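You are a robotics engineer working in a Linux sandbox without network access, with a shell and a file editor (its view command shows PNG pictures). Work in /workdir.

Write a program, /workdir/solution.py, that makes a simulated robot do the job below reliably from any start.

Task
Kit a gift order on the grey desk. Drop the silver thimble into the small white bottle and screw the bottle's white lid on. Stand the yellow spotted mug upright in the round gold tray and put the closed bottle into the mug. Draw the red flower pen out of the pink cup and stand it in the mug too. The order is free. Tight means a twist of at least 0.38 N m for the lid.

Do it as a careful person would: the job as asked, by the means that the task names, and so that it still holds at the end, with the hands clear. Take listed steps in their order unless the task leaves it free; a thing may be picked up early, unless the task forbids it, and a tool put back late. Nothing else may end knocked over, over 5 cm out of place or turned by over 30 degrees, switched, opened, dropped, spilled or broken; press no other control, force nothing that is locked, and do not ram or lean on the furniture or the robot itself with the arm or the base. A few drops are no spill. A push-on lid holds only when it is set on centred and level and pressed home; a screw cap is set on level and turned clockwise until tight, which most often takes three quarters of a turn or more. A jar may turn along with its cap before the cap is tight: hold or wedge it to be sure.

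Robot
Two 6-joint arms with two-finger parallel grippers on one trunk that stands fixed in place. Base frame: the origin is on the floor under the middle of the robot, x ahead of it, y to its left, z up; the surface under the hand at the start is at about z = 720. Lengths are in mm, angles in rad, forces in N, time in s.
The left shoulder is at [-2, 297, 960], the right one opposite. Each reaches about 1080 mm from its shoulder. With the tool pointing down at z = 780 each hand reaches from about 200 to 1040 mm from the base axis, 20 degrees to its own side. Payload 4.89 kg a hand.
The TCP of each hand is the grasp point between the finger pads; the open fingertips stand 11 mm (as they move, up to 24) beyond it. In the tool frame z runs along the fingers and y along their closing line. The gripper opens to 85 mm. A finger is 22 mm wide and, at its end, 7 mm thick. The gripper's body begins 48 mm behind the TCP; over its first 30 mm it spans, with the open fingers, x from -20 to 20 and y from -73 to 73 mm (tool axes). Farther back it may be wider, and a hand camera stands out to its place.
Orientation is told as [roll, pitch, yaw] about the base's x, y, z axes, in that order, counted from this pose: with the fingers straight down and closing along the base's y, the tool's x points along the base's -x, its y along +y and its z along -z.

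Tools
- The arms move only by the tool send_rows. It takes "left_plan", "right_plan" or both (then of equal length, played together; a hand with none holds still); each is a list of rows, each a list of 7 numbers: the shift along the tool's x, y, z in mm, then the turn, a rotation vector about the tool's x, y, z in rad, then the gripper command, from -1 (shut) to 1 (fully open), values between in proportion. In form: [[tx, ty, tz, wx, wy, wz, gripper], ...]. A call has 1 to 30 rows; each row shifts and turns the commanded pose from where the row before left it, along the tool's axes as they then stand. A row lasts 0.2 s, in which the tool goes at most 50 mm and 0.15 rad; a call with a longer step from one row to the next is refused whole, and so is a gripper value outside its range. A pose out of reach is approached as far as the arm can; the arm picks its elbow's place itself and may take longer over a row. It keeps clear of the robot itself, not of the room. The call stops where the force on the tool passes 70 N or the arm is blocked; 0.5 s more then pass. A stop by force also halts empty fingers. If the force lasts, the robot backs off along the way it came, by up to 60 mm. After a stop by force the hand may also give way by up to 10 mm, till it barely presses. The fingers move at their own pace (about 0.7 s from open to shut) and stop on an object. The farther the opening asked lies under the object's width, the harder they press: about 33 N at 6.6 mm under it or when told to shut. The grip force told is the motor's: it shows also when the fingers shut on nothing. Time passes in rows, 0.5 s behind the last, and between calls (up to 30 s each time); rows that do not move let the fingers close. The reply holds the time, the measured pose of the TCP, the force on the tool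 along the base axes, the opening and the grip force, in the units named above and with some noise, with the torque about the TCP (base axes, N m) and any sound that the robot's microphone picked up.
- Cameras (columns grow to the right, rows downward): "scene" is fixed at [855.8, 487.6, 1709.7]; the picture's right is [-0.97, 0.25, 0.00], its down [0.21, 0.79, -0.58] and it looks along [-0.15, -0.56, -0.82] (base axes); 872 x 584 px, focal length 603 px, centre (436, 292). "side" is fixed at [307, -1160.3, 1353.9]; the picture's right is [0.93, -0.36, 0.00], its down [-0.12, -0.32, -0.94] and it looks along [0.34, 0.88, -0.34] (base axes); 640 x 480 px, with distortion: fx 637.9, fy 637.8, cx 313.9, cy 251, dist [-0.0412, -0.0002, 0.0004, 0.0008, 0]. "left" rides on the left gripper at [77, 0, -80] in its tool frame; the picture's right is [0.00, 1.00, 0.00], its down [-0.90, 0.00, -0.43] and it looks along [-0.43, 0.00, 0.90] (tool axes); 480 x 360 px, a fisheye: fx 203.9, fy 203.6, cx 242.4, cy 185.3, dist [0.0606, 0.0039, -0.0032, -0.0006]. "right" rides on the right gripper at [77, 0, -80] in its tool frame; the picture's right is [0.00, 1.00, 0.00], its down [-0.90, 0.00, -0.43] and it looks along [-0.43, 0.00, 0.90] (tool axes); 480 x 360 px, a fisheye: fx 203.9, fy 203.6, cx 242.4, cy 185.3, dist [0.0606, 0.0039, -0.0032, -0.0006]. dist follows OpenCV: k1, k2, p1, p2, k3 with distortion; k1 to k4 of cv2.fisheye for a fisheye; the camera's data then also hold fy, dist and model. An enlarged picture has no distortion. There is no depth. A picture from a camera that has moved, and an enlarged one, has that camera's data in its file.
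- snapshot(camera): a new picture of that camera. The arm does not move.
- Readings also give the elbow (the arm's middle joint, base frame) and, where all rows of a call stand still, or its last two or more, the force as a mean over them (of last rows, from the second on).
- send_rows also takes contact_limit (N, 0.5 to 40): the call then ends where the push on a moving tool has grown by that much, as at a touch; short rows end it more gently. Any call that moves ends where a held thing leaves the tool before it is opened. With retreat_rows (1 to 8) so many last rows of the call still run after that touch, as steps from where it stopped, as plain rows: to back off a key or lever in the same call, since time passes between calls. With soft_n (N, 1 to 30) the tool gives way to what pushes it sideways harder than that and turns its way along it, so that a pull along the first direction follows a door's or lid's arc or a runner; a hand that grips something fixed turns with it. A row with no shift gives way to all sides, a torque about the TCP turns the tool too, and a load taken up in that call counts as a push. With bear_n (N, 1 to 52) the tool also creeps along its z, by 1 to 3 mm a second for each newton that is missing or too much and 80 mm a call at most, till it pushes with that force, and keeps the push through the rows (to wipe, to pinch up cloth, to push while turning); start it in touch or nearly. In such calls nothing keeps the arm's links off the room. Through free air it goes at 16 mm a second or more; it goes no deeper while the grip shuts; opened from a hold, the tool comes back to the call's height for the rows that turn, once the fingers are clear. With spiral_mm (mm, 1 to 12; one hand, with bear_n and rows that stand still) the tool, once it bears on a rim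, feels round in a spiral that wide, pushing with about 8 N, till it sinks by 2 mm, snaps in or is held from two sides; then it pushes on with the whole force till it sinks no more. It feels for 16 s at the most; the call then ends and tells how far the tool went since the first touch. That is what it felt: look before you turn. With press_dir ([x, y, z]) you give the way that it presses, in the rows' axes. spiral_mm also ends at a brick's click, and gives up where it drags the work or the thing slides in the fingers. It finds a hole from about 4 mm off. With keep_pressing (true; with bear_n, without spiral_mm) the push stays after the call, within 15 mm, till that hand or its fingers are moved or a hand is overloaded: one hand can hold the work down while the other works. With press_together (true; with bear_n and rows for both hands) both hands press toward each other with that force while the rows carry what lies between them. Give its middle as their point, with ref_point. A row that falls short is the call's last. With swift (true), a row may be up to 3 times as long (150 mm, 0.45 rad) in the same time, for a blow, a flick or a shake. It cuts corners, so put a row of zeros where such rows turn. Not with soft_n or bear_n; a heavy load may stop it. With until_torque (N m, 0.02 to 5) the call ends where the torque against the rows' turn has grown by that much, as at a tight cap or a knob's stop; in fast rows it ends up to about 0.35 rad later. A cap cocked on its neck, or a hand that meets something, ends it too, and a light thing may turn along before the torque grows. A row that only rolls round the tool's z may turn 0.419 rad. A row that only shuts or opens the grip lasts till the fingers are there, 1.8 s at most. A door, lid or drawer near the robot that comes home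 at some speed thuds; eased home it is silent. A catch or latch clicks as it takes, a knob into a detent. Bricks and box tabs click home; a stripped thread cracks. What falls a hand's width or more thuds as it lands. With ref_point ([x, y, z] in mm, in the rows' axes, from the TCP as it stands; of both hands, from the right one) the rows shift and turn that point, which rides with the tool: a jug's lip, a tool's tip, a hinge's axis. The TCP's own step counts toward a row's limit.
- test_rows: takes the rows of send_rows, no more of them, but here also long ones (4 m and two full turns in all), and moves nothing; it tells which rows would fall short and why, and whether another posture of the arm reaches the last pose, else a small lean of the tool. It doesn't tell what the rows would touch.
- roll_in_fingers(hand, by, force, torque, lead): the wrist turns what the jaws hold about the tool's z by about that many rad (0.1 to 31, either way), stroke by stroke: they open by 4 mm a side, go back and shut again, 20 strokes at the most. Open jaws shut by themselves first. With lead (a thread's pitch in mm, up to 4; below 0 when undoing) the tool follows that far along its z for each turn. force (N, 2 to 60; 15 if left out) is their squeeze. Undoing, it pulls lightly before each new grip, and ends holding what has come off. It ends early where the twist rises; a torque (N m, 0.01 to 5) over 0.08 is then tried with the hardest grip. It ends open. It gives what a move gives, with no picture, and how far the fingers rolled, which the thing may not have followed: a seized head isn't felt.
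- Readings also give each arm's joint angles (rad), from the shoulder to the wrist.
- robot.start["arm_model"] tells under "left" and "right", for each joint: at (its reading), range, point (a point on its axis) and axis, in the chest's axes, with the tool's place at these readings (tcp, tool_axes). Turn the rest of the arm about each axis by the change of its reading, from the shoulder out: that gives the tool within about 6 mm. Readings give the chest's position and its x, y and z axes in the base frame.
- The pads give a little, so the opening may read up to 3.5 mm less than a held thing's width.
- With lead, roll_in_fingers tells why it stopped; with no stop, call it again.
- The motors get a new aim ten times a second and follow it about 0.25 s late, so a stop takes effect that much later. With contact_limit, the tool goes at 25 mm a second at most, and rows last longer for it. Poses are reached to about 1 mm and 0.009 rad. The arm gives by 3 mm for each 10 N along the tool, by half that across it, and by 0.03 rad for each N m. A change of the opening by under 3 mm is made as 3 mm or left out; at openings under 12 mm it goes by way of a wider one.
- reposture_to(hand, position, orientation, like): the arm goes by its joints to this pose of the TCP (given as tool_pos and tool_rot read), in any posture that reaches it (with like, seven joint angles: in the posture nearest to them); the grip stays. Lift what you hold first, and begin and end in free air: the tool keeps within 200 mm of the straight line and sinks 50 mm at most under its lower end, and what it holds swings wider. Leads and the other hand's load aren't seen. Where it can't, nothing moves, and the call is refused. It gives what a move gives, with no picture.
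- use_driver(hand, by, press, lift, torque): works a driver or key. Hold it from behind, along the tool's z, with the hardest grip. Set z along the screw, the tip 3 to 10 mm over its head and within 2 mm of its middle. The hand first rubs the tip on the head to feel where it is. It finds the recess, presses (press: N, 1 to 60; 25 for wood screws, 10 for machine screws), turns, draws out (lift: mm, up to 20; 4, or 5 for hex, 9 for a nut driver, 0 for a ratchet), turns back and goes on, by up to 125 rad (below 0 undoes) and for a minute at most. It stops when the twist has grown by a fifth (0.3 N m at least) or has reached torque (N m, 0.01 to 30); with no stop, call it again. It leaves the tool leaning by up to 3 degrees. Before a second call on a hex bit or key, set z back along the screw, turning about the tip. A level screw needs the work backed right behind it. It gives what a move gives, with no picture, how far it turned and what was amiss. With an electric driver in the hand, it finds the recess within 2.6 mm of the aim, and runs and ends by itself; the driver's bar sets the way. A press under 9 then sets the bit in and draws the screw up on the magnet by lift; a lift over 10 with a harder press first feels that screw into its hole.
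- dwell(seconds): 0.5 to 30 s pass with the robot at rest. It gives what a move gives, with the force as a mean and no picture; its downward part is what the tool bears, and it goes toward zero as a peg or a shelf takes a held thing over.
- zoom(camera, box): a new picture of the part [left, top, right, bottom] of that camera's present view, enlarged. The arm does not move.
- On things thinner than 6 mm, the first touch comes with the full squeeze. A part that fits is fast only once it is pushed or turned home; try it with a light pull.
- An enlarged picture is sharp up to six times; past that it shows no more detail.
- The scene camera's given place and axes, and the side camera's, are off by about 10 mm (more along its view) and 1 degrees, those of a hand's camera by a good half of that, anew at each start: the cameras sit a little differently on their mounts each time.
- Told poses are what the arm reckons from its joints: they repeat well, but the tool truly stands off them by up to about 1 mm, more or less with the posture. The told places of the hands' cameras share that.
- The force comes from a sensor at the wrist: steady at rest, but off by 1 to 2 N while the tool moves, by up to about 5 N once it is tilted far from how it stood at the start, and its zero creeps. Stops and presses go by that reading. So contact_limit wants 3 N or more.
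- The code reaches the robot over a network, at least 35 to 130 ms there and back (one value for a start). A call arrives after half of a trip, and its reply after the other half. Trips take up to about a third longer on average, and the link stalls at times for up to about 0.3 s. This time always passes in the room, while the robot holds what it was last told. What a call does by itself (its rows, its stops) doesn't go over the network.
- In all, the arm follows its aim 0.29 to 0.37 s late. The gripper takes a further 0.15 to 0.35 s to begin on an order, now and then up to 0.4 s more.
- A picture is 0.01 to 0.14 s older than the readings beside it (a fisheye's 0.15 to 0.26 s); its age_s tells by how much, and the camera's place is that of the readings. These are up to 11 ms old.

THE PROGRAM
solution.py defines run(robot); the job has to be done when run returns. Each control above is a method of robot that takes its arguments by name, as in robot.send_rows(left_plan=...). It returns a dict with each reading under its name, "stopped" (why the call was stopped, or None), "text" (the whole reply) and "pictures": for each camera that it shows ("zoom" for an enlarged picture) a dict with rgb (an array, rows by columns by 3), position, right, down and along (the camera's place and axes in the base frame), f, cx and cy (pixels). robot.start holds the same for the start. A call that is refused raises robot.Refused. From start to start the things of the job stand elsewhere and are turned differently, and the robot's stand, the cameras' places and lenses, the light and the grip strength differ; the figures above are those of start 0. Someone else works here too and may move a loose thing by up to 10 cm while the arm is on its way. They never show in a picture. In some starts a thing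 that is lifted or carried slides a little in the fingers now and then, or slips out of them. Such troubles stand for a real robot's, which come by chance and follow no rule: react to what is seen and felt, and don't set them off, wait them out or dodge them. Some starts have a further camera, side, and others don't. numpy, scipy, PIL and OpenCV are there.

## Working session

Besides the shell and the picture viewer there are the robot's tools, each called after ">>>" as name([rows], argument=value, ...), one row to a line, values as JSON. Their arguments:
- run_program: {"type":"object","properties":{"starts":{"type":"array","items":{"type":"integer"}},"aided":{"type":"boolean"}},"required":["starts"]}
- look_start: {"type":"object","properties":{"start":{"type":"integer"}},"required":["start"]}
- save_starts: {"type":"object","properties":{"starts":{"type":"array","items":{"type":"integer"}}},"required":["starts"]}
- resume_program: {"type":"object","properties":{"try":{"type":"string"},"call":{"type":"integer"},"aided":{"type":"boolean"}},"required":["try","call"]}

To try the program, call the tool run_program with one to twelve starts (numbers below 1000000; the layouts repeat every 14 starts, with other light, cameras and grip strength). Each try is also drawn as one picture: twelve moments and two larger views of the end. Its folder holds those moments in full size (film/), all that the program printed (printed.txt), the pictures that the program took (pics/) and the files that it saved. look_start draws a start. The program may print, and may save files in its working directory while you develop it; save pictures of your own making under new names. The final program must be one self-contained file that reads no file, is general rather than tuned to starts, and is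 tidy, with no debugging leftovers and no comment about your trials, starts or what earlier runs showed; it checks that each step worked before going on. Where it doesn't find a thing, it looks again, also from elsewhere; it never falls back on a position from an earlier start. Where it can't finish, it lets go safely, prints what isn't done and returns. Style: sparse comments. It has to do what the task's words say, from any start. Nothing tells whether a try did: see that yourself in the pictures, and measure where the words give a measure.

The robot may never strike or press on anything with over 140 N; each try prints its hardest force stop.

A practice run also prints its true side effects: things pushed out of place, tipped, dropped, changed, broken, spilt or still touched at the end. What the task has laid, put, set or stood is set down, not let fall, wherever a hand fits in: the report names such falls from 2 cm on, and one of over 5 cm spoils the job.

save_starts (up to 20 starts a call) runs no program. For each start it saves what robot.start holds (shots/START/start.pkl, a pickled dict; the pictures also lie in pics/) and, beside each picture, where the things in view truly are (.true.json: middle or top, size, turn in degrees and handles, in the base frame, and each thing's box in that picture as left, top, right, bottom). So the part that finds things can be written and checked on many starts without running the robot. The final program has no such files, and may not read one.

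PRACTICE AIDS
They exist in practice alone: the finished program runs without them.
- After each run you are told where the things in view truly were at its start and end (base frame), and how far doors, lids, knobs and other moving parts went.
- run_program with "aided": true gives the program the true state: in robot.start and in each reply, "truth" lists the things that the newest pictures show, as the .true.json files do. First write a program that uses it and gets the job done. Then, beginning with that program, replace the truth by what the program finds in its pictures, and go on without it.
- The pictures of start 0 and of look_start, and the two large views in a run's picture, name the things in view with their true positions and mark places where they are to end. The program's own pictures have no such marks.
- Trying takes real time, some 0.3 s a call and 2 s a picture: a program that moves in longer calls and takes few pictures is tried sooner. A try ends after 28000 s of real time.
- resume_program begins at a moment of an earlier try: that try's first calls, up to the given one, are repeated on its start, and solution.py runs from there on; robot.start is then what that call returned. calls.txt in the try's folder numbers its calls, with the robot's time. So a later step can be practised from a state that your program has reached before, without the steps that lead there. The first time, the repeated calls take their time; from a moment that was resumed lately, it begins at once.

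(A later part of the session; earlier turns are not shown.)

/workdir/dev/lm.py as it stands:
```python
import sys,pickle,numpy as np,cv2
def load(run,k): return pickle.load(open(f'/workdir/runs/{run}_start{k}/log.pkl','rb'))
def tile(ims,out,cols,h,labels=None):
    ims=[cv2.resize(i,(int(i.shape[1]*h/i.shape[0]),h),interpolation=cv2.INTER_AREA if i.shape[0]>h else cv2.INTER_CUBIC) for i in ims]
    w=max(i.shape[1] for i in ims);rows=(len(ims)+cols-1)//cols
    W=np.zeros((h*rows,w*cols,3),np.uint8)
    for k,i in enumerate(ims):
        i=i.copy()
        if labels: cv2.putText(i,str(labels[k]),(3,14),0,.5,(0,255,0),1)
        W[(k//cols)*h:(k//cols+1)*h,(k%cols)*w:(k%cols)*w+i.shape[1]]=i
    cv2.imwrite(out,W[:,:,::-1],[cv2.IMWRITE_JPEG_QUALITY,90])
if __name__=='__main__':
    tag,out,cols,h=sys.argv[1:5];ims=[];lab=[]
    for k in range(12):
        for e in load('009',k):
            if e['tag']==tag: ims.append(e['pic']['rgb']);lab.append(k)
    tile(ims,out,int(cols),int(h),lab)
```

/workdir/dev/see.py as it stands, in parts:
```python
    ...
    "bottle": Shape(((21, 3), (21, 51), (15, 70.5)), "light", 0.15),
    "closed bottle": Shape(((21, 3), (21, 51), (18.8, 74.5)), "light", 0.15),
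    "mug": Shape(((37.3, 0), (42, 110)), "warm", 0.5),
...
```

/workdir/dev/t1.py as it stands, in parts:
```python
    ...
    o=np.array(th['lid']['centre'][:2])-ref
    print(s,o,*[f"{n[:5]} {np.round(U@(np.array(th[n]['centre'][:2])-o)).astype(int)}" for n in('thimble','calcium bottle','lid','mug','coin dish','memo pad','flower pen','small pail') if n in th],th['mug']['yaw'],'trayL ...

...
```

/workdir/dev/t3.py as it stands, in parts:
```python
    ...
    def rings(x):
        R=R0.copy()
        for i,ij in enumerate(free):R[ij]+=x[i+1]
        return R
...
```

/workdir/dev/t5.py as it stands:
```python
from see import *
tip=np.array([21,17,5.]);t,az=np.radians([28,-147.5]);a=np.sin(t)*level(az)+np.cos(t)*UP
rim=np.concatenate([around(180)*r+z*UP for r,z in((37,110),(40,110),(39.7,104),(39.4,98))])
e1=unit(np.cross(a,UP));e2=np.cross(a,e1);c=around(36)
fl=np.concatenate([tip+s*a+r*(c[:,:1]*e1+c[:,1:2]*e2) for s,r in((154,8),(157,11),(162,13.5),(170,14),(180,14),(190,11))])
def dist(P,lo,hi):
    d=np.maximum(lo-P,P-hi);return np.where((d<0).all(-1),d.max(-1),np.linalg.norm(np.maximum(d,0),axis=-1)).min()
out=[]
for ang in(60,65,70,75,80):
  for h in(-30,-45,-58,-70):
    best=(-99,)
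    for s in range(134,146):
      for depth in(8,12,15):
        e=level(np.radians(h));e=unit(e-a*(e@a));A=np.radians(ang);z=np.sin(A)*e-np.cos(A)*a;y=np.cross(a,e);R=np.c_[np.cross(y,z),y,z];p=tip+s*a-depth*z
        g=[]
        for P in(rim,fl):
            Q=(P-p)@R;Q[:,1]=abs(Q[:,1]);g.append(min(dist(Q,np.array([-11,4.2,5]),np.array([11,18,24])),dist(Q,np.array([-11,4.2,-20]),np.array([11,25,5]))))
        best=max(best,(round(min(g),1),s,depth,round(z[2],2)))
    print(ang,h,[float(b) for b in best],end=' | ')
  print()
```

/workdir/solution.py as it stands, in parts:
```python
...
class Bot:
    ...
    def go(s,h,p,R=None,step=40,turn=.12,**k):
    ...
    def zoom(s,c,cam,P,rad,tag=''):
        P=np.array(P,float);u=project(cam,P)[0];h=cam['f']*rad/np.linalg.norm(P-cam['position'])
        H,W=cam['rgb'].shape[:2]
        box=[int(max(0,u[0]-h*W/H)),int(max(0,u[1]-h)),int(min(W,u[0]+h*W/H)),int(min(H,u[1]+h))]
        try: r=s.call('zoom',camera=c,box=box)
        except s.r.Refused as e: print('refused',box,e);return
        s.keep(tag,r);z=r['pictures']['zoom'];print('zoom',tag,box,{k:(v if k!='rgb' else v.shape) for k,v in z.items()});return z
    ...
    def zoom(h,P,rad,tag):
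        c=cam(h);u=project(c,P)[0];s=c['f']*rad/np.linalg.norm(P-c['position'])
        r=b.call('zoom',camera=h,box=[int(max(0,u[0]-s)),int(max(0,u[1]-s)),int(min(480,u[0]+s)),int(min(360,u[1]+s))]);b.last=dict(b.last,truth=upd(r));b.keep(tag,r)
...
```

```bash
cd /workdir/dev; cat e5.py | cut -c1-260; cut -c1-420 ../runs/005_start0/printed.txt | grep -v "^go\|^grip\|^zoom" | tail -14
```

```text
def truth(b,names=('thimble','calcium bottle','lid','mug','flower pen','coin dish')):
    r=b.call('snapshot',camera='side')
    T=r['truth']['things'] if isinstance(r['truth'],dict) else r['truth']
    print([ (t['name'],t['centre'],t.get('yaw'),t.get('tilt')) for t in T if t['name'] in names])
    return r['pictures']['side']
def show(r,tag):
    print(tag,r['stopped'],'p',r['right_tool_pos'],r['right_tool_rot'],'F',r['right_contact_force'],'T',r['right_ft_torque'],'LF',r['left_contact_force'],'LT',r['left_ft_torque'],'w',r['right_grip_width'],r['left_grip_width'],'t',r['time'])
def run(robot):
    b=Bot(robot);b.g={'left':-1.,'right':-1.}
    B=np.array([673,-156.]);hd=np.radians(-45)
    for k in range(6):
        r=b.call('send_rows',right_plan=[[0,0,0,0,0,.03,-1]]+[[0,0,0,0,0,0,-1]]*2);show(r,'more')
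    sd=truth(b)
    b.grip('right',50);b.go('right',[*B,950])
    b.grip('left',65)
    p,R=b.pose('left');b.go('left',p-R[:,2]*70);b.go('left',[480,150,1000],ori(-.3,.4))
    M=np.array([919.7,-211.7]);S=np.array([770,-75.])
    R=ori(np.pi/2)
    b.grip('right',26)
    b.go('right',[M[0]-40,M[1],950],R)
    b.go('right',[M[0]-40,M[1],848],R,step=10,contact_limit=6)
    b.grip('right',0)
    show(b.call('dwell',seconds=.5),'held')
    b.go('right',[M[0]-50,M[1]+5,862],R,step=5)
    show(b.call('dwell',seconds=.5),'lifted')
    truth(b);b.zoom('side',sd,[*M,850],110,'mug held');b.snap('right')
    b.go('right',[S[0]-40,S[1],862],R,step=25)
    b.go('right',[S[0]-40,S[1],840],R,step=3,contact_limit=4)
    b.grip('right',26)
    b.go('right',[S[0]-40,S[1],930],R)
    truth(b)
    R=ori(0)
    b.grip('right',60)
    b.go('right',[*B,930],R)
    b.go('right',[*B,814.5-7+22.5],R,step=20)
    b.grip('right',0)
    b.go('right',[*B,955],R,step=25)
    b.go('right',[S[0]+4,S[1],955],R,step=25)
    b.snap('right')
    b.go('right',[S[0]+4,S[1],880],R,step=15)
    b.go('right',[S[0]+4,S[1],830],R,step=4,contact_limit=4)
    truth(b);b.zoom('side',sd,[*S,850],80,'bottle in');b.snap('right')
    b.grip('right',43)
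    b.go('right',[S[0]+4,S[1],950],R,step=15)
    b.go('right',[S[0]+77,S[1],930],R)
    c=b.snap('right');b.zoom('right',c,[*S,850],55,'in mug');truth(b)
    b.grip('right',85)
    for p,R in (([830,-380,960],ori(-.7,.7)),([800,-440,980],ori(.1,.5)),([900,-370,960],ori(-1.3,.6))):
        b.go('right',p,R)
        c=b.snap('right','pen');b.zoom('right',c,[895,-430,860],70,'pen')
turn2 None p [672.8, -155.9, 823.4] [0.005, 0.004, -0.78] F [-0.2, 2.7, 6.5] T [0.0, 0.15, 0.05] LF [0.8, -0.7, -2.9] LT [-0.36, -0.19, -0.23] w 37.2 37.2 t 73.2 [] []
turn2 None p [672.9, -156.2, 823.0] [0.005, 0.005, -1.379] F [-0.3, 2.5, 4.2] T [0.05, 0.08, 0.05] LF [1.7, -0.7, -2.2] LT [-0.27, -0.09, -0.26] w 37.2 37.2 t 76.0 [] []
[('thimble', [674.0, -154.0, 755.0], -84.0, 0), ('calcium bottle', [673.0, -156.0, 775.0], 158.0, 0), ('lid', [673.0, -156.0, 808.0], 99.0, 0)]
turn3 None p [672.8, -155.9, 820.3] [-0.003, 0.002, -0.791] F [-0.6, 0.8, 6.5] T [-0.07, 0.13, 0.04] LF [0.8, -0.4, -2.5] LT [-0.33, -0.15, -0.25] w 37.2 37.2 t 84.8 [] []
turn3 stopped in row 7 (right hand): the torque grew by the amount asked; the commanded pose is now the measured one p [672.9, -156.2, 820.0] [-0.005, 0.002, -1.131] F [0.4, 0.5, 0.9] T [0.03, 0.01, -0.02] LF [0.4, 0.6, -1.9] LT [-0.3, -0.13, -0.12] w 37.2 37.2 t 87.3 [] []
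[('thimble', [674.0, -154.0, 755.0], -84.0, 0), ('calcium bottle', [673.0, -156.0, 775.0], 157.0, 0), ('lid', [673.0, -156.0, 807.0], 45.0, 0)]
dwell None p [672.9, -156.2, 820.0] [-0.005, 0.002, -1.131] F [0.2, 0.3, 0.2] T [0.0, 0.02, -0.05] LF [0.9, 0.7, -2.5] LT [-0.3, -0.13, -0.1] w 37.2 37.2 t 88.9 [] []
more None p [672.9, -156.2, 820.0] [-0.005, 0.002, -1.138] F [0.3, -0.4, -0.2] T [0.03, 0.03, 0.08] LF [0.8, 1.1, -2.6] LT [-0.33, -0.15, -0.23] w 37.2 37.2 t 90.2 [] ['chest axes: [[1.0, 0.0, 0.0], [0.0, 1.0, 0.0], [0.0, 0.0, 1.0]]']
more None p [672.9, -156.2, 820.0] [-0.005, 0.002, -1.142] F [0.0, -0.4, -0.1] T [0.03, 0.0, 0.19] LF [0.8, 1.0, -2.4] LT [-0.32, -0.14, -0.31] w 37.2 37.2 t 91.5 [] ['chest axes: [[1.0, 0.0, 0.0], [0.0, 1.0, 0.0], [0.0, 0.0, 1.0]]']
more None p [672.9, -156.2, 820.0] [-0.005, 0.002, -1.148] F [0.1, -0.5, 0.2] T [0.03, 0.02, 0.35] LF [1.0, 1.6, -2.5] LT [-0.34, -0.13, -0.52] w 37.2 37.2 t 92.8 [] ['chest axes: [[1.0, 0.0, 0.0], [0.0, 1.0, 0.0], [0.0, 0.0, 1.0]]']
more None p [672.9, -156.2, 820.0] [-0.005, 0.002, -1.152] F [0.1, -0.4, -0.2] T [0.01, 0.04, 0.46] LF [1.1, 1.2, -2.4] LT [-0.33, -0.11, -0.61] w 37.2 37.2 t 94.1 [] ['chest axes: [[1.0, 0.0, 0.0], [0.0, 1.0, 0.0], [0.0, 0.0, 1.0]]']
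more None p [672.8, -156.2, 820.0] [-0.005, 0.0, -1.161] F [0.2, -0.5, -0.2] T [0.01, 0.06, 0.58] LF [0.9, 1.4, -2.5] LT [-0.34, -0.14, -0.71] w 37.2 37.2 t 95.4 [] ['chest axes: [[1.0, 0.0, 0.0], [0.0, 1.0, 0.0], [0.0, 0.0, 1.0]]']
more None p [672.8, -156.2, 819.9] [-0.005, 0.0, -1.171] F [0.3, -0.4, -0.1] T [0.03, 0.04, 0.59] LF [1.2, 1.3, -1.9] LT [-0.29, -0.08, -0.74] w 37.2 37.2 t 96.7 [] ['chest axes: [[1.0, 0.0, 0.0], [0.0, 1.0, 0.0], [0.0, 0.0, 1.0]]']
[('thimble', [674.0, -155.0, 755.0], -86.0, 0), ('calcium bottle', [673.0, -156.0, 775.0], 156.0, 0), ('lid', [673.0, -156.0, 807.0], 43.0, 0)]
```

```bash
cd /workdir/dev; cp see.py see0.py; sed -i 's/^from see import/from see0 import/' t2.py t5.py
cat > p1.py <<'E'
"""Kit a gift order: thimble into the bottle, lid on, bottle and pen into the mug, mug into the tray.

The right hand does the fine work on the desk's extension, where both arms reach. The left hand
holds the bottle for screwing and carries the filled mug to the tray.
"""
from typing import NamedTuple

import cv2
import numpy as np
from scipy.ndimage import map_coordinates
from scipy.optimize import least_squares
from scipy.spatial.transform import Rotation

UP = np.array([0.0, 0.0, 1.0])
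TOOL_DOWN = np.diag([-1.0, 1.0, -1.0])
RNG = np.random.default_rng(0)

DESK_Z = 740.0
DESK_WIDTH = 257.0
PEN_RADIUS = 3.8


class Shape(NamedTuple):
    rings: tuple  # (radius, height) of the circles that make its outline
    tone: str  # the tone in which it stands out from the desk
    contrast: float
    base: float = DESK_Z

    @property
    def radius(self):
        return max(self.rings)[0]

    @property
    def height(self):
        return self.rings[-1][1]


SHAPES = {
    "thimble": Shape(((9.4, 1), (7.1, 18), (3.7, 22)), "warm", 0.05),
    "lid": Shape(((18.8, 0), (18.8, 14.5)), "light", 0.2),
    "bottle": Shape(((21, 3), (21, 51), (15, 70.5)), "light", 0.18),
    "closed bottle": Shape(((21, 3), (21, 51), (18.8, 74.5)), "light", 0.18),
    "mug": Shape(((37.3, 0), (42, 110)), "warm", 0.5),
    "cup": Shape(((35.4, 0), (40, 110)), "pink", 0.2),
    "tray": Shape(((59, 0), (67, 18)), "warm", 0.4, DESK_Z + 2),
    "memo pad": Shape(((45, 22), (45, 24)), "warm", 0.5),
}


class Trouble(Exception):
    """A step went wrong in a way that another try may mend."""


# ---------------------------------------------------------------- geometry

def norm(v):
    return np.linalg.norm(v, axis=-1)


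def unit(v):
    return v / norm(v)[..., None]


def level(heading):
    heading = np.asarray(heading, float)
    return np.stack([np.cos(heading), np.sin(heading), 0 * heading], -1)


def heading_of(v):
    return np.arctan2(v[1], v[0])


def around(count):
    return level(np.arange(count) * 2 * np.pi / count)


def square(middle, reach, step):
    ticks = np.arange(-(reach // step), reach // step + 1) * step
    return middle + np.array([(x, y, 0) for x in ticks for y in ticks])


def at_height(point, z):
    return np.r_[point[:2], z, point[3:]]


def axes_of(pose):
    """Tool axes of a pose, which is [x, y, z, roll, pitch, yaw]."""
    return Rotation.from_euler("xyz", pose[..., 3:]).as_matrix() @ TOOL_DOWN


def pose_of(position, axes):
    return np.r_[position, Rotation.from_matrix(axes @ TOOL_DOWN).as_euler("xyz")]


def pose_at(position, heading=0.0, lean=0.0):
    return np.r_[position, 0, -lean, heading]


def shifted(pose, by):
    return pose + np.r_[by, 0, 0, 0]


def backed(pose, by):
    return shifted(pose, -by * axes_of(pose)[:, 2])


def between(start, goal, pace, turn):
    steps = max(norm(goal[:3] - start[:3]) / pace, abs(goal[3:] - start[3:]).sum() / turn, 1)
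    return np.linspace(start, goal, int(np.ceil(steps)) + 1)


# ---------------------------------------------------------------- seeing

class Camera:
    """A hand's camera; `fix` is a shift and a turn that correct its told place and axes."""

    def __init__(self, data, fix):
        self.data = data
        axes = np.array([data["right"], data["down"], data["along"]], float).T
        self.eye = np.array(data["position"], float) + axes @ fix[:3]
        self.axes = axes @ Rotation.from_rotvec(fix[3:]).as_matrix()

    def pixels(self, points):
        data = self.data
        x, y, z = np.moveaxis((points - self.eye) @ self.axes, -1, 0)
        if data.get("model") == "fisheye":
            off = np.hypot(x, y) + 1e-9
            angle = np.arctan2(off, z)
            scale = angle * np.polyval([*data["dist"][::-1], 1], angle ** 2) / off
        else:
            scale = 1 / np.maximum(z, 1e-6)
        return data["cx"] + data["f"] * x * scale, data["cy"] + data.get("fy", data["f"]) * y * scale


class View(Camera):
    """A picture, read in log tones so that contrasts do not depend on light or colour cast."""

    def __init__(self, picture, fix):
        super().__init__(picture, fix)
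        smooth = cv2.GaussianBlur(picture["rgb"].astype(np.float32), (0, 0), 0.7)
        r, g, b = np.log(smooth + 8).transpose(2, 0, 1)
        warm, red = (r + g) / 2 - b, r - np.maximum(g, b)
        self.tones = dict(light=(r + g + b) / 3, warm=warm, red=red, pink=red - np.maximum(0, warm - 0.3))

    def tone(self, name, points):
        u, v = self.pixels(points)
        return map_coordinates(self.tones[name], [v, u], order=1, cval=np.nan)

    def fall(self, name, points, across):
        """By how much a tone falls across these points; 0 outside the picture."""
        return np.nan_to_num(self.tone(name, points - across) - self.tone(name, points + across))

    def outline(self, shape, feet, normals):
        """The points of a standing round thing that make its outline in these directions."""
        radius, height = np.array(shape.rings, float).T
        offset = feet - self.eye
        spread = ((offset @ normals.T)[..., None] + radius) / np.maximum(-offset[..., 2, None, None] - height, 1)
        ring = spread.argmax(-1)[..., None]
        return feet[..., None, :] + radius[ring] * normals + height[ring] * UP

    def match(self, shape, feet, margin):
        """How well a shape's outline matches at each of these feet, from -1 to 1."""
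        normals = around(20)
        fall = self.fall(shape.tone, self.outline(shape, feet, normals), margin * normals) / shape.contrast
        return np.where(fall < 8, np.clip(fall, -1, 1), 0).mean(-1)

    def fit(self, shape, foot, free_height=False):
        """Snap an outline to the edges near it; gives its foot and the share of it that is seen."""
        normals, foot, seen = around(72), np.array(foot, float), 0.0
        slack = max(0.55 + shape.radius / 45, 1.2 * norm(foot - self.eye) / self.data["f"])
        for width in (3 + shape.radius / 8, 2 + shape.radius / 20, 2 * slack, 2 * slack):
            points = self.outline(shape, foot, normals)
            shifts = np.linspace(-width, width, 41)
            fall = self.fall(shape.tone, points[:, None] + shifts[:, None] * normals[:, None], slack * normals[:, None])
            peak = fall.max(1)
            ridge = np.maximum(fall - 0.7 * peak[:, None], 0) + 1e-9
            ridge *= abs(shifts - shifts[fall.argmax(1), None]) < 1.5 * slack
            gap = ridge @ shifts / ridge.sum(1)
            sight = points - self.eye
            lever = np.c_[normals[:, :2], free_height * (normals * sight).sum(1) / -sight[:, 2]]
            strong, move = peak > shape.contrast / 2, np.zeros(3)
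            for soft in (width, width / 2, slack, slack):
                weight = strong / (1 + ((gap - lever @ move) / soft) ** 2) ** 2
                move = np.linalg.solve(lever.T * weight @ lever + np.diag([0.1, 0.1, 1e-3]), lever.T * weight @ gap)
            foot += move
            seen = np.mean(strong & (abs(gap - lever @ move) < slack))
        return foot, seen

    def candidates(self, shape, near, reach, free_height=False):
        """The best few fits of a shape within reach of a point, best first."""
        margin = 2.5 + shape.radius / 12
        feet = square(near, reach, margin)
        score, fits = self.match(shape, feet, margin), []
        while len(fits) < 5 and score.max() > 0.25:
            best = feet[score.argmax()]
            foot, seen = self.fit(shape, best, free_height)
            fits.append((foot, seen * (abs(foot[2] - near[2]) < 28)))
            score[norm(feet - best) < 3 * margin] = -1
        return sorted(fits, key=lambda fit: -fit[1])

    def handle(self, foot):
        """The heading of a mug's handle, if it shows."""
        def warmth(headings):
            arc = [foot + radius * level(headings) + z * UP for radius, z in ((62, 90), (69, 72), (69, 55))]
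            return self.tone("warm", np.array(arc))

        headings = np.radians(np.arange(0, 360, 2))
        ridge = warmth(headings) - np.maximum(warmth(headings - 0.2), warmth(headings + 0.2))
        score = np.nan_to_num(np.clip(ridge, 0, 1)).mean(0)
        score += (np.roll(score, 1) + np.roll(score, -1)) / 2
        return headings[score.argmax()] if score.max() > 0.5 else None

    def desk(self, near):
        """The near corner and the heading of the desk's extension, by its edges against the carpet."""
        edges = ([(0, v, -1, 0) for v in np.linspace(15, DESK_WIDTH - 15, 12)]
                 + [(u, 0, 0, -1) for u in np.linspace(15, 125, 9)]
                 + [(u, DESK_WIDTH, 0, 1) for u in np.linspace(10, 60, 4)])
        edges, corner, heading, score = np.array(edges), near, -np.pi / 4, 0
        for reach, margin, turn in ((180, 8, 0.25), (12, 2.5, 0.05)):
            corners, fits = square(corner, reach, margin), []
            for angle in heading + np.linspace(-turn, turn, 11):
                frame = level([angle, angle + np.pi / 2])
                fall = -self.fall("red", corners[:, None] + edges[:, :2] @ frame, margin * edges[:, 2:] @ frame)
                scores = np.tanh(fall / 0.6).mean(1)
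                fits.append((scores.max(), corners[scores.argmax()], angle))
            score, corner, heading = max(fits, key=lambda fit: fit[0])
        return corner, heading, score

    def streak(self, points, axis, margin):
        """How much redder than both its sides a pen's shaft through these points would be."""
        side = unit(np.cross(points - self.eye, axis))
        inner, outer = max(PEN_RADIUS - margin, 0), PEN_RADIUS + margin
        one, other = (np.tanh(self.fall("red", points + way * (outer + inner) / 2, way * (outer - inner) / 2) / 0.8)
                      for way in (side, -side))
        return (np.minimum(one, other) + one + other) / 3


def fit_pen(views, tips, axes, stations, play):
    """Refine the best of these guesses at the pen's tip and axis; also gives its score in the worst view."""
    def scores(tips, axes, margin):
        points = tips[:, None] + stations[:, None] * axes[:, None]
        return np.array([view.streak(points, axes[:, None], margin).mean(1) for view in views])

    middle = stations.mean()
    for margin in np.geomspace(4, 1.2, 16):
        best = np.repeat(np.argsort(-scores(tips, axes, margin).sum(0))[:12], 40)
        tip, axis = tips[best].mean(0), unit(axes[best].mean(0))
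        middles = tips[best] + middle * axes[best] + RNG.normal(0, margin / 4, (len(best), 3))
        tips = tips[best] + RNG.normal(0, margin / 2, (len(best), 3)) * play
        axes = unit(middles - tips)
    return tip, axis, scores(tip[None], axis[None], 2.5).min()


def solve_camera(sightings, height):
    """The camera fix under which these (view, point) sightings of one point agree, and their worst misfit."""
    def misfit(x):
        errors = [x[:3] / 8, x[3:6] / 0.015]
        for view, point in sightings:
            seen = (point - view.eye) @ view.axes
            error = Rotation.from_rotvec(-x[3:6]).apply((np.r_[x[6:], height] - view.eye) @ view.axes - x[:3]) - seen
            depth = error @ unit(seen)
            errors += [(error - depth * unit(seen)) / 0.3, [depth / 2.5]]
        return np.concatenate(errors)

    solved = least_squares(misfit, np.r_[np.zeros(6), sightings[0][1][:2]], x_scale="jac")
    return solved.x[:6], np.r_[solved.x[6:], height], abs(solved.fun[6:]).max()

E
cat > p2.py <<'E'

# ---------------------------------------------------------------- moving

class Load(NamedTuple):
    name: str
    foot: np.ndarray  # in the tool's frame
    width: float


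class Hand:
    def __init__(self, robot, side, readings):
        self.robot, self.side, self.readings = robot, side, readings
        self.base = np.array(robot.start["arm_model"][side]["point"][0]) + readings["chest position"]
        self.command = float(np.clip(self.width / 42.5 - 1, -1, 1))
        self.load = None
        self.fix, self.calibrated = np.zeros(6), False
        self.lens = robot.start["pictures"][side]
        axes = axes_of(self.pose)
        self.mount = {key: np.array(self.lens[key]) @ axes for key in ("right", "down", "along")}
        self.mount_point = (self.lens["position"] - self.pose[:3]) @ axes

    def reading(self, name):
        return np.array(self.readings[f"{self.side}_{name}"], float)

    @property
    def pose(self):
        return np.r_[self.reading("tool_pos"), self.reading("tool_rot")]

    @property
    def width(self):
        return float(self.reading("grip_width"))

    def held_foot(self, pose):
        return pose[..., :3] + axes_of(pose) @ self.load.foot

    def bringing(self, foot, pose):
        """The pose, turned like the given one, that has the held thing's foot at a point."""
        return shifted(pose, foot - self.held_foot(pose))

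    def play(self, rows, **limits):
        """Send rows; gives whether one of the limits ended them."""
        plan = [[*map(float, row), self.command] for row in rows]
        reply = self.robot.send_rows(**{f"{self.side}_plan": plan}, **limits)
        self.readings.update(reply)
        why = reply["stopped"]
        if why: note("stop", self.side, why, self.pose, self.width)  # DEV
        if self.load and self.width < self.load.width - 3:
            name, self.load = self.load.name, None
            raise Trouble(f"the {name} slipped out of the {self.side} hand")
        if why and "asked" not in why:
            raise Trouble(f"the {self.side} hand {why}")
        return bool(why)

    def move(self, goal, pace=40, turn=0.14, **limits):
        """Go straight to a pose and settle there; gives whether one of the limits ended the move."""
        for _ in range(3):
            path = between(self.pose, goal, pace, turn)
            axes = axes_of(path)
            rows = [np.r_[(path[i + 1] - path[i])[:3] @ axes[i], Rotation.from_matrix(axes[i].T @ axes[i + 1]).as_rotvec()]
                    for i in range(len(path) - 1)] + [np.zeros(6)] * 2
            for first in range(0, len(rows), 30):
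                if self.play(rows[first:first + 30], **limits):
                    return True
            if norm((goal - self.pose)[:3]) < 0.7 and norm((goal - self.pose)[3:]) < 0.012:
                break
        if norm((goal - self.pose)[:3]) > 4:
            raise Trouble(f"the {self.side} hand does not reach {goal[:3].round()}")
        return False

    def feel(self, goal, limit=5):
        return self.move(goal, pace=4, contact_limit=limit)

    def rise(self, by, **limits):
        return self.move(shifted(self.pose, by * UP), pace=20, **limits)

    def grip(self, opening):
        self.load, self.command = None, opening / 42.5 - 1
        self.play([np.zeros(6)])

    def take(self, name, foot, width):
        """Shut the fingers on a thing of about that width."""
        opening = self.width
        self.grip(0)
        note("take", name, self.width, self.reading("gripper_force"))  # DEV
        if abs(self.width - width) > 3.5:
            self.grip(min(opening, 85))
            raise Trouble(f"the {self.side} hand missed the {name}")
        self.load = Load(name, (foot - self.pose[:3]) @ axes_of(self.pose), self.width)

    def station(self, point, distance, heading=0.0, lean=0.0):
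        """The pose from which the camera sees a point at that distance, looking along the fingers."""
        pose = pose_at(point, heading, lean)
        return shifted(pose, -axes_of(pose) @ (self.mount_point + distance * UP))

    def snapshot(self):
        return View(self.robot.snapshot(camera=self.side)["pictures"][self.side], self.fix)

    def look(self, point, radius):
        """An enlarged picture of what lies within a radius of a point."""
        axes = axes_of(self.pose)
        told = {key: axes @ axis for key, axis in self.mount.items()}
        camera = Camera({**self.lens, **told, "position": self.pose[:3] + axes @ self.mount_point}, self.fix)
        middle = np.array(camera.pixels(point))
        half = max(25, self.lens["f"] * np.arctan(radius / norm(point - camera.eye)))
        size = self.lens["rgb"].shape[1::-1]
        low, high = np.clip(middle - half, 0, size), np.clip(middle + half, 0, size)
        if min(high - low) < 20:
            return self.snapshot()
        reply = self.robot.zoom(camera=self.side, box=[int(edge) for edge in (*low, *high)])
        return View(reply["pictures"]["zoom"], self.fix)

    def gaps(self, poses, opening, points):
        """For each pose, the least gap between points and the hand, its wrist and its load."""
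        half = opening / 2
        boxes = np.array([[(-11, half, 5), (11, half + 9, 24)],  # fingertips; y counts to either side
                          [(-11, half, -20), (11, half + 14, 5)],
                          [(-19, 0, -50), (19, half + 31, -22)],
                          [(-20, 0, -100), (20, 73, -48)],
                          [(-54, 0, -290), (50, 50, -85)],
                          [(40, 0, -116), (98, 13, -84)]])
        axes = axes_of(poses)
        local = (points - poses[:, None, :3]) @ axes
        local[..., 1] = abs(local[..., 1])
        gaps = []
        for low, high in boxes:
            out = np.maximum(low - local, local - high)
            gaps.append(norm(np.maximum(out, 0)) + np.minimum(out.max(-1), 0))
        wrist = poses[:, :3] - 242 * axes[..., 2]
        sideways = unit(np.cross(UP, wrist - self.base))
        wrist -= 100 * unit(np.cross(axes[..., 2], sideways))
        for joint in (wrist, wrist + 127 * np.sign(self.base[1]) * sideways):
            gaps.append(norm(points - joint[:, None]) - 65)
        if self.load:
            offset = points - self.held_foot(poses)[:, None]
            radius = SHAPES[self.load.name].radius if self.load.name in SHAPES else PEN_RADIUS
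            gaps.append(np.maximum(norm(offset[..., :2]) - radius, -2 * offset[..., 2]))
        return np.min(gaps, (0, 2))

E
cat > p3.py <<'E'

# ---------------------------------------------------------------- the job

class Grasp(NamedTuple):
    height: float  # of the TCP over the thing's foot
    opening: float
    width: float


GRASPS = {
    "thimble": Grasp(30, 42, 16.5),
    "lid": Grasp(26, 58, 37.2),
    "bottle": Grasp(56, 60, 39),
    "closed bottle": Grasp(89, 58, 37.4),
    "mug": Grasp(108, 26, 7.6),
}
PARK = {"left": pose_at([420, 330, 1060]), "right": pose_at([470, -390, 1060])}
# Camera stations to search from: x, y, heading, lean.
STATIONS = {
    "right": ((620, -170, 0, 0), (830, -310, 0, 0.3), (730, -70, 0, 0), (570, -230, 0.5, 0), (800, -420, -0.4, 0.3)),
    "left": ((880, 70, -0.3, 0.45), (780, -40, -0.5, 0.3), (880, 200, 0, 0.45), (640, -100, -0.5, 0)),
}
# Preferred places on the extension: along it from its free end, and across it from its near edge.
BOTTLE_SPOT, MUG_SPOT = (135, 70), (110, 198)
PEN_GRASP, PEN_DEPTH, PEN_LEAN = 139, 13, np.radians(72)
TIGHT = 0.52


class Job:
    def __init__(self, robot):
        readings = dict(robot.start)
        self.left, self.right = Hand(robot, "left", readings), Hand(robot, "right", readings)
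        self.feet = {}
        self.handle = self.pen = self.corner = self.heading = None

    # ------------------------------------------------------------ what is where

    def on_desk(self, u, v):
        return self.corner + u * level(self.heading) + v * level(self.heading + np.pi / 2)

    def obstacles(self, skip=()):
        parts = [np.zeros((1, 3))]
        for name, foot in self.feet.items():
            if name not in skip:
                shape = SHAPES[name]
                radius = shape.radius + 15 * (name == "memo pad")
                parts += [foot + radius * around(24) + z * UP for z in np.arange(shape.height, 5, -25)]
        if self.handle is not None and "handle" not in skip:
            arc = ((50, 102), (62, 97), (74, 78), (74, 50), (58, 25))
            parts.append([self.feet["mug"] + radius * level(self.handle) + z * UP for radius, z in arc])
        if self.pen and "pen" not in skip:
            tip, axis = self.pen
            for along, radius in ((115, 4), (128, 4), (141, 4), (158, 13), (175, 14), (194, 10)):
                parts.append(tip + along * axis + radius * around(6))
        return np.concatenate(parts)

    def sight(self, hand, name, near, reach=25, least=0.55):
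        """Look closely for a thing near a point; gives its foot or None."""
        shape = SHAPES[name]
        view = hand.look(near + shape.height / 2 * UP, np.hypot(shape.radius, shape.height / 3) + reach + 5)
        fits = view.candidates(shape, near, reach, free_height=not hand.calibrated)
        note("sight", hand.side, name, near, [(f - near, round(s, 2)) for f, s in fits[:2]])  # DEV
        if not fits or fits[0][1] < least:
            return None
        foot = at_height(fits[0][0], near[2])
        check(name, foot)  # DEV
        if name == "mug" and (handle := view.handle(foot)) is not None:
            self.handle = handle
            note("handle", np.degrees(handle))  # DEV
        return foot

    def search(self, hand, *names):
        """Look for things from one station after another."""
        stations = [(*self.feet[name][:2], 0, 0.3) for name in names if name in self.feet] + list(STATIONS[hand.side])
        missing = list(names)
        for x, y, heading, lean in stations:
            middle = np.array([x, y, DESK_Z])
            pose = hand.station(middle, 340, heading, lean)
            self.travel(hand, np.minimum(pose, [850, *pose[1:]]))
            view = hand.look(middle + 30 * level(heading), 230)
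            for name in list(missing):
                shape = SHAPES[name]
                fits = view.candidates(shape, at_height(middle, shape.base), 250, not hand.calibrated)
                note("search", name, [(f, round(s, 2)) for f, s in fits[:3]])  # DEV
                for foot, seen in fits[:3]:
                    foot = self.sight(hand, name, at_height(foot, shape.base), 12, 0.7) if seen > 0.45 else None
                    if foot is not None:
                        self.feet[name] = foot
                        missing.remove(name)
                        break
            if not missing:
                return
        raise Trouble(f"did not find the {missing[0]}")

    def confirm(self, hand, name, tolerance=6):
        """Measure a thing anew; gives whether it still is where it was."""
        known = self.feet[name]
        foot = self.sight(hand, name, known)
        if foot is None:
            note("LOST", name)  # DEV
            self.search(hand, name)
            return False
        self.feet[name] = foot
        return norm(foot - known) < tolerance

    def calibrate(self, hand):
        """Find how a hand's camera truly sits, from several views of the lid."""
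        shape, sightings = SHAPES["lid"], []
        hand.fix, hand.calibrated = np.zeros(6), False
        if "lid" not in self.feet:
            self.search(hand, "lid")
        foot, facing = self.feet["lid"], heading_of(self.feet["lid"] - hand.base)
        for ahead, aside, z, turn in ((0, 70, 990, 0), (-110, 0, 900, 0), (0, 0, 900, -1.5), (0, 0, 900, 1.5),
                                      (20, -70, 900, 0)):
            heading = facing + turn
            place = foot + ahead * level(heading) + aside * level(heading + np.pi / 2)
            self.travel(hand, pose_at(at_height(place, z), heading))
            view = hand.look(foot + 10 * UP, 42)
            fits = view.candidates(shape, foot, 25, free_height=True)
            note("cal", [(f - foot, round(s, 2)) for f, s in fits[:1]])  # DEV
            if fits and fits[0][1] > 0.7:
                sightings.append((view, fits[0][0] + shape.height * UP))
        if len(sightings) >= 4:
            fix, top, misfit = solve_camera(sightings, DESK_Z + shape.height)
            note("fix", hand.side, fix[:3], np.degrees(fix[3:]), misfit); check("lid", top - shape.height * UP)  # DEV
            if misfit < 5:
                hand.fix, hand.calibrated, self.feet["lid"] = fix, True, at_height(top, DESK_Z)
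                return
        del self.feet["lid"]
        raise Trouble(f"the {hand.side} camera's views of the lid do not agree")

    def find_desk(self):
        for x, y, heading, lean in STATIONS["right"]:
            self.travel(self.right, self.right.station(np.array([x, y, DESK_Z]), 340, heading, lean))
            view = self.right.snapshot()
            corner, heading, score = view.desk(np.array([470, -120, DESK_Z]))
            note("desk", corner, np.degrees(heading), score)  # DEV
            if score > 0.4:
                self.corner, self.heading = corner, heading
                spots = np.array([self.on_desk(u, v) for u in range(40, 480, 6) for v in range(30, 230, 6)])
                spots = spots[norm(spots - self.feet["mug"]) > 85]
                scores = view.match(SHAPES["memo pad"], spots, 12)
                note("pad", spots[scores.argmax()], scores.max())  # DEV
                if scores.max() > 0.6:
                    self.feet["memo pad"] = spots[scores > scores.max() - 0.05].mean(0)
                return
        raise Trouble("did not find the desk's edges")

    def survey(self):
        for hand in (self.right, self.left):
            if not hand.calibrated:
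                self.park(self.left if hand is self.right else self.right)
                self.calibrate(hand)
        self.search(self.left, "tray")
        self.park(self.left)
        self.search(self.right, "thimble", "bottle", "mug", "cup")
        self.find_desk()

    def find_pen(self, views, vessel):
        """Find the pen where it stands in the cup or the mug."""
        foot = self.feet[vessel]
        tips, tops = foot + np.r_[28 * around(16), 14 * around(8)] + 5 * UP, foot + 31 * around(72) + 110 * UP
        axes = unit(tops - tips[:, None]).reshape(-1, 3)
        tip, axis, score = fit_pen(views, np.repeat(tips, len(tops), 0), axes, np.linspace(105, 150, 12), 1 - UP)
        note("pen", vessel, tip - foot, axis, score); check("pen", tip + 95.5 * axis)  # DEV
        if score < 0.3:
            raise Trouble(f"did not find the pen in the {vessel}")
        self.pen = tip, axis

    def views_of(self, hand, point, radius, stations):
        views = []
        for heading, lean in stations:
            self.travel(hand, hand.station(point, 220, heading, lean))
            views.append(hand.look(point, radius))
        return views

    # ------------------------------------------------------------ getting about

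    def travel(self, hand, goal, skip=(), pace=40):
        """Go to a pose by the lowest and shortest way that keeps clear of things."""
        start = hand.pose
        if hand.load:
            skip = (*skip, hand.load.name, *["handle"] * (hand.load.name == "mug"))
        points, middle, ways = self.obstacles(skip), (start + goal) / 2, []
        side = level(heading_of(goal - start) + np.pi / 2)
        for lift in (0, 25, 60, 120, 200):
            z = max(start[2], goal[2]) + lift
            for detour in (0, 40, -40, 80, -80) if hand.load else (0,):
                corners = [at_height(pose, z) for pose in (start, shifted(middle, detour * side), goal)]
                poses = np.concatenate([between(a, b, 15, 0.15) for a, b in zip(corners, corners[1:])])
                crowding = np.maximum(0, 14 - hand.gaps(poses, hand.width, points))
                ways.append(((crowding ** 2).sum() + lift + abs(detour) / 4, corners if detour else corners[::2]))
            if min(cost for cost, _ in ways) < lift + 25:
                break
        for pose in (*min(ways, key=lambda way: way[0])[1], goal):
            if abs(pose - hand.pose) @ [1, 1, 1, 100, 100, 100] > 2 or pose is goal:
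                hand.move(pose, pace)

    def park(self, hand):
        self.travel(hand, PARK[hand.side])

    def roomiest(self, hand, poses, opening, skip):
        """Of these poses, in order of preference, the first with room around the hand."""
        gaps = hand.gaps(np.array(poses), opening, self.obstacles(skip))
        note("room", gaps)  # DEV
        if gaps.max() < 0:
            raise Trouble(f"no room for the {hand.side} hand at the {skip[0]}")
        return poses[np.argmax(np.minimum(gaps, 14) - 0.3 * np.arange(len(poses)))]

    def free_spot(self, spot, room, skip):
        """The place on the extension nearest to a preferred one that has room around it."""
        spots = np.array([self.on_desk(u, v) for u in range(60, 300, 5) for v in range(55, 206, 5)])
        gaps = norm((spots[:, None] - self.obstacles(skip))[..., :2]).min(1)
        return spots[np.argmin(norm(spots - self.on_desk(*spot)) + 10 * np.maximum(0, room - gaps))]

    def rim_grasps(self, hand):
        """Ways to pinch the mug's wall: upright from the near side, or with the left hand leaning for reach."""
        foot, grasps = self.feet["mug"], []
        for turn in (0, 0.25, -0.25, 0.5, -0.5):
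            if hand is self.right:
                grasps.append((np.pi / 2 + turn, 0, 1))
            else:
                grasps += [(heading_of(self.feet["tray"] - hand.base) + turn, 0.5, way) for way in (1, -1)]
        poses = []
        for heading, lean, way in grasps:
            outward = way * level(heading + np.pi / 2)
            taper = Rotation.from_rotvec(0.043 * np.cross(UP, outward)).as_matrix()
            place = foot + 40.5 * outward + (GRASPS["mug"].height + 8 * lean) * UP
            poses.append(pose_of(place, taper @ axes_of(pose_at(place, heading, lean))))
        return poses

    def pick(self, hand, name, heading=0.0):
        """Take a standing thing from above, looking again just before."""
        if hand.load:
            return
        grasp = GRASPS[name]
        hand.grip(grasp.opening)

        def plan():
            place = self.feet[name] + grasp.height * UP
            poses = self.rim_grasps(hand) if name == "mug" else [
                pose_at(place, heading + turn) for turn in (0, 0.4, -0.4, 0.8, -0.8, 1.2, -1.2, 1.55)]
            return self.roomiest(hand, poses, grasp.opening, (name,))

        for _ in range(5):
            pose = plan()
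            self.travel(hand, at_height(pose, self.feet[name][2] + SHAPES[name].height + 65))
            if self.confirm(hand, name) and norm((plan() - pose)[3:]) < 0.1:
                break
        else:
            raise Trouble(f"the {name} does not stay put")
        pose = plan()
        hand.move(at_height(pose, self.feet[name][2] + SHAPES[name].height + 36))
        if hand.feel(pose, 6):
            raise Trouble(f"the {hand.side} hand met something on its way down to the {name}")
        hand.take(name, self.feet[name], grasp.width)
        peek(self, hand)  # DEV

    def set_down(self, hand, z):
        """Lower the held thing until it stands at about that height, and note where that is."""
        name, foot = hand.load.name, hand.held_foot(hand.pose)
        touched = hand.feel(hand.bringing(at_height(foot, z - 8), hand.pose), 4)
        foot = hand.held_foot(hand.pose)
        note("down", name, touched, foot - z * UP)  # DEV
        if not touched or foot[2] > z + 9:
            raise Trouble(f"the {name} did not come to stand where it should")
        self.feet[name] = at_height(foot, z)

    def shift(self, hand, name, place):
        """Carry a thing low over the desk to another place, set it down and let go."""
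        self.pick(hand, name)
        pose = hand.pose
        self.travel(hand, hand.bringing(place + 7 * UP, pose), pace=20)
        peek(self, hand)  # DEV
        self.set_down(hand, place[2])
        hand.grip(GRASPS[name].opening)
        hand.move(at_height(hand.pose, place[2] + SHAPES[name].height + 65), pace=15)
        if not self.confirm(hand, name, 15):
            raise Trouble(f"the {name} is not where it was set down")

    def bring_over(self, hand, target, pose, offset=0):
        """Bring the held thing over a target, which is looked at again, and down to just above it."""
        def over(height):
            return hand.bringing(self.feet[target] + offset + (SHAPES[target].height + height) * UP, pose)

        for _ in range(4):
            self.travel(hand, over(62 if target == "bottle" else 20), pace=25)
            if self.confirm(hand, target):
                peek(self, hand)  # DEV
                hand.move(over(12), pace=20)
                return
        raise Trouble(f"the {target} does not stay put")

    # ------------------------------------------------------------ the steps

    def drop_thimble(self):
        hand = self.right
        self.pick(hand, "thimble")
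        self.bring_over(hand, "bottle", hand.pose)
        mouth = self.feet["bottle"] + SHAPES["bottle"].height * UP
        if hand.feel(hand.bringing(mouth - 4 * UP, hand.pose), 3.5):
            raise Trouble("the thimble met the bottle's rim")
        hand.grip(30)
        del self.feet["thimble"]
        hand.rise(60)
        self.travel(hand, hand.station(mouth, 170, hand.pose[5]))
        view = hand.look(mouth, 30)

    def hold_bottle(self):
        left, right = self.left, self.right
        if left.load:
            return
        spot = self.free_spot(BOTTLE_SPOT, 95, ("bottle",))
        if norm(self.feet["bottle"] - spot) > 20:
            self.shift(right, "bottle", spot)
        left.grip(66)
        for _ in range(4):
            foot = self.feet["bottle"]
            self.travel(right, pose_at(at_height(foot, 990), self.heading))
            poses = [pose_at(foot - 8 * level(heading) + 32 * UP, heading, np.radians(55))
                     for heading in self.heading + np.array([0, 0.25, -0.25, 0.5, -0.5])]
            pose = self.roomiest(left, poses, 66, ("bottle",))
            self.travel(left, backed(pose, 130))
            left.move(backed(pose, 65))
            if self.confirm(right, "bottle"):
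                break
            left.move(backed(pose, 130))
        else:
            raise Trouble("the bottle does not stay put")
        if left.feel(shifted(pose, self.feet["bottle"] - foot), 6):
            raise Trouble("the left hand met something on its way to the bottle")
        left.take("bottle", self.feet["bottle"], 39)
        self.travel(right, right.station(foot + 70 * UP, 200, pose[5]))
        self.confirm(right, "bottle")

    def seat_lid(self):
        hand = self.right
        self.pick(hand, "lid", self.left.pose[5])
        self.bring_over(hand, "bottle", pose_at(hand.pose[:3], self.left.pose[5] + 0.6))
        seat = self.feet["bottle"] + 62.5 * UP
        touched = hand.feel(hand.bringing(seat - 6 * UP, hand.pose))
        note("seat", touched, hand.held_foot(hand.pose) - seat)  # DEV
        if not touched or hand.held_foot(hand.pose)[2] > seat[2] + 4:
            raise Trouble("the lid did not go down over the neck")
        del self.feet["lid"]

    def screw_lid(self):
        hand, heading = self.right, self.left.pose[5]
        start = pose_at(self.feet["bottle"] + 86 * UP, heading + 0.6)
        for stroke in range(14):
            hand.grip(47)
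            hand.move(start)
            hand.take("lid", start[:3], 37.2)
            stopped = hand.play([[0, 0, 0, 0, 0, 0.06]] * 20, bear_n=6, until_torque=0.4)
            note("stroke", stroke, stopped, hand.pose, hand.reading("ft_torque"))  # DEV
            if stopped and self.snug():
                break
        else:
            raise Trouble("the lid does not get tight")
        hand.grip(58)
        hand.rise(90)
        self.left.grip(66)
        self.left.move(backed(self.left.pose, 130), pace=20)
        self.feet["closed bottle"] = self.feet.pop("bottle")
        self.park(self.left)

    def snug(self):
        """Turn on in small steps; gives whether the lid then holds the twist that is wanted."""
        hand = self.right
        for _ in range(25):
            hand.play([[0, 0, 0, 0, 0, 0.012], np.zeros(6), np.zeros(6)])
            note("twist", hand.reading("ft_torque")[2], hand.pose[5])  # DEV
            if hand.reading("ft_torque")[2] >= TIGHT:
                return True
        return False

    def stage_mug(self):
        self.shift(self.right, "mug", self.free_spot(MUG_SPOT, 95, ("mug", "handle")))

    def stand_bottle(self):
        hand, heading = self.right, self.heading + np.pi / 2
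        self.pick(hand, "closed bottle", heading)
        self.bring_over(hand, "mug", pose_at(hand.pose[:3], heading), 2 * level(heading))
        if hand.feel(shifted(hand.pose, -90 * UP), 4):
            raise Trouble("the bottle met something in the mug")
        self.set_down(hand, DESK_Z + 4)
        hand.grip(hand.width + 3.5)
        hand.rise(30, contact_limit=3)
        hand.rise(60)
        self.travel(hand, hand.station(self.feet["mug"] + 110 * UP, 190, heading))
        self.confirm(hand, "mug")
        self.sight(hand, "closed bottle", self.feet["closed bottle"], 12)

    def draw_pen(self):
        hand = self.right
        if hand.load:
            return
        hand.grip(24)
        for _ in range(4):
            self.pen = None
            views = self.views_of(hand, self.feet["cup"] + 100 * UP, 100, ((-0.2, 0.75), (-1.2, 0.75)))
            if self.confirm(hand, "cup"):
                break
        self.find_pen(views, "cup")
        tip, axis = self.pen
        poses = []
        for heading in (-1.05, -0.85, -1.25, -0.6, -0.3, 0, 0.3):
            across = unit(np.cross(axis, level(heading)))
            along = np.sin(PEN_LEAN) * np.cross(across, axis) - np.cos(PEN_LEAN) * axis
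            if along[2] < -0.2:
                poses.append(pose_of(tip + PEN_GRASP * axis - PEN_DEPTH * along,
                                     np.c_[np.cross(across, along), across, along]))
        pose = self.roomiest(hand, poses, 24, ("pen", "cup"))
        self.travel(hand, backed(pose, 70))
        self.find_pen(views + [hand.look(tip + 130 * axis, 50)], "cup")
        pose = shifted(pose, self.pen[0] + PEN_GRASP * self.pen[1] - tip - PEN_GRASP * axis)
        tip, axis = self.pen
        hand.move(backed(pose, 30), pace=15)
        if hand.feel(pose):
            raise Trouble("the right hand met something on its way to the pen")
        hand.take("pen", tip, 8)
        hand.snapshot()  # DEV
        hand.move(shifted(hand.pose, 15 * UP + 20 * axis), pace=8)
        hand.move(shifted(hand.pose, 110 * axis), pace=15)
        self.pen = None

    def stand_pen(self):
        left, right = self.left, self.right
        self.draw_pen()
        heading = self.heading + np.pi / 2
        upright = pose_at(right.pose[:3], heading, PEN_LEAN)
        gap = self.feet["mug"] - 27 * level(heading)
        self.travel(left, left.station(gap + 150 * UP, 230, self.heading, 0.9))
        self.travel(right, right.bringing(gap + 135 * UP, upright), pace=25)
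        left.look(gap + 210 * UP, 120); left.snapshot()  # DEV
        right.move(right.bringing(gap + 90 * UP, upright), pace=15)
        left.look(gap + 170 * UP, 120)  # DEV
        touched = right.feel(right.bringing(gap - 4 * UP, upright), 3.5)
        note("pen down", touched, right.held_foot(right.pose) - gap)  # DEV
        if right.held_foot(right.pose)[2] > gap[2] + 40:
            raise Trouble("the pen met something in the mug")
        right.grip(40)
        right.move(shifted(right.pose, -70 * level(heading)), pace=15)
        top = self.feet["mug"] + 130 * UP
        self.find_pen([left.look(top, 80)] + self.views_of(right, top, 80, ((heading, 0.9),)), "mug")
        self.park(right)

    def serve_mug(self):
        hand = self.left
        self.search(hand, "tray")
        self.pick(hand, "mug")
        self.pen = None
        self.feet.pop("closed bottle", None)
        floor = self.feet["tray"] + 7 * UP
        self.travel(hand, hand.bringing(floor + 22 * UP, hand.pose), pace=20)
        peek(self, hand)  # DEV
        self.sight(hand, "tray", self.feet["tray"])  # DEV
        self.set_down(hand, floor[2])
        hand.grip(GRASPS["mug"].opening)
        hand.move(backed(hand.pose, 90), pace=15)
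        self.confirm(hand, "mug")
        self.park(hand)

    # ------------------------------------------------------------ trying

    def regroup(self):
        """After trouble: draw the hands back from the things."""
        for hand in (self.right, self.left):
            if hand.pose[2] < 900 and not (hand is self.left and hand.load):
                hand.move(backed(hand.pose, 50), pace=15)

    def attempt(self, step, tries=3):
        for left in reversed(range(tries)):
            try:
                note("STEP", step.__name__)  # DEV
                return step()
            except Trouble as trouble:
                print(f"{step.__name__}: {trouble}")
                scene(self)  # DEV
                if not left:
                    raise
                self.regroup()


def run(robot):
    robot = spy(robot)  # DEV
    job = Job(robot)
    steps = [job.survey, job.drop_thimble, job.hold_bottle, job.seat_lid, job.screw_lid, job.stage_mug,
             job.stand_bottle, job.stand_pen, job.serve_mug]
    steps = resume(job, steps)  # DEV
    try:
        for step in steps:
            save(job, step)  # DEV
            job.attempt(step)
    except Trouble:
        print("Not done")
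    finish(job)  # DEV
E
cat > spy.py <<'E'


import pickle, os
np.set_printoptions(precision=1, suppress=True, linewidth=250, floatmode="fixed")
S = dict(calls=0, truth={}, log=open("log.txt", "w"), pics=[], time=0)
NAMES = {"bottle": "calcium bottle", "closed bottle": "calcium bottle", "tray": "coin dish", "cup": "pen cup", "pen": "flower pen"}
def fmt(x):
    if isinstance(x, np.ndarray):
        return "[" + " ".join(("%.1f" if i < 3 and (len(x) == 6 or abs(x).max() > 1.01) else "%.2f") % v for i, v in enumerate(x)) + "]"
    if isinstance(x, (list, tuple)): return "(" + " ".join(fmt(v) for v in x) + ")"
    if isinstance(x, (float, np.floating)): return "%.2f" % x
    return str(x)
def note(*a):
    print(S["calls"], "t%.0f" % S["time"], *[fmt(x) for x in a], file=S["log"], flush=True)
_print = print
def print(*a, **k):
    if "file" not in k: note("!!", *a)
    _print(*a, **k)
def check(name, foot):
    t = S["truth"].get(NAMES.get(name, name))
    if t:
        c = np.array(t["centre"], float)
        if name in ("mug", "cup"): c = c - 16 * level(np.radians(t["yaw"]))
        note("   err", name, (foot - c)[:3 if name == "pen" else 2], "tilt", t.get("tilt"), "z", t.get("foot_top_z"))
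def peek(job, hand):
    name = hand.load.name; foot = hand.held_foot(hand.pose); shape = SHAPES[name]
    view = hand.look(foot + shape.height * 0.7 * UP, shape.radius + 20)
    a = view.fit(shape, foot); b = view.fit(shape, foot, True)
    note("peek", name, (a[0] - foot) @ axes_of(hand.pose), a[1], (b[0] - foot) @ axes_of(hand.pose), b[1]); check(name, foot)
def scene(job):
    job.right.robot.snapshot(camera="scene")
    note("scene", [(n, t["centre"], t.get("tilt")) for n, t in S["truth"].items() if n in ("thimble", "calcium bottle", "lid", "mug", "flower pen")])
class spy:
    def __init__(s, r): s.r = r; s.start = r.start; s.Refused = r.Refused
    def __getattr__(s, name):
        def call(**k):
            r = getattr(s.r, name)(**k); S["calls"] += 1; S["time"] = r.get("time", S["time"])
            T = r.get("truth")
            if T and r.get("pictures"):
                for t in (T["things"] if isinstance(T, dict) else T):
                    o = S["truth"].get(t["name"])
                    if o and norm(np.array(o["centre"]) - t["centre"]) > 6: note("   moved", t["name"], o["centre"], t["centre"], t.get("tilt"))
                    S["truth"][t["name"]] = t
            for c, p in (r.get("pictures") or {}).items(): S["pics"].append((S["calls"], c, p, dict(S["truth"])))
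            return r
        return call
def state(job):
    d = {k: v for k, v in job.__dict__.items() if k not in ("left", "right")}
    return d, [(h.fix, h.calibrated, h.command, tuple(h.load) if h.load else None, h.lens, h.mount, h.mount_point, h.base) for h in (job.left, job.right)]
def save(job, step):
    pickle.dump((S["calls"], state(job)), open("st_%s.pkl" % step.__name__, "wb"))
def resume(job, steps):
    return steps
def finish(job):
    pickle.dump((S["pics"], state(job)), open("pics.pkl", "wb")); note("END")
E
cat > build.py <<'E'
import sys,re
src=''.join(open(f'/workdir/dev/{f}').read() for f in('p1.py','p2.py','p3.py'))
if sys.argv[1:]==['final']: src=''.join(l for l in src.splitlines(True) if '# DEV' not in l)
else: src+=open('/workdir/dev/spy.py').read()
compile(src,'solution.py','exec');open('/workdir/solution.py','w').write(src)
E
python3 build.py; python3 -m pyflakes ../solution.py 2>&1 | head
```

```text
python3.13: No module named pyflakes
```

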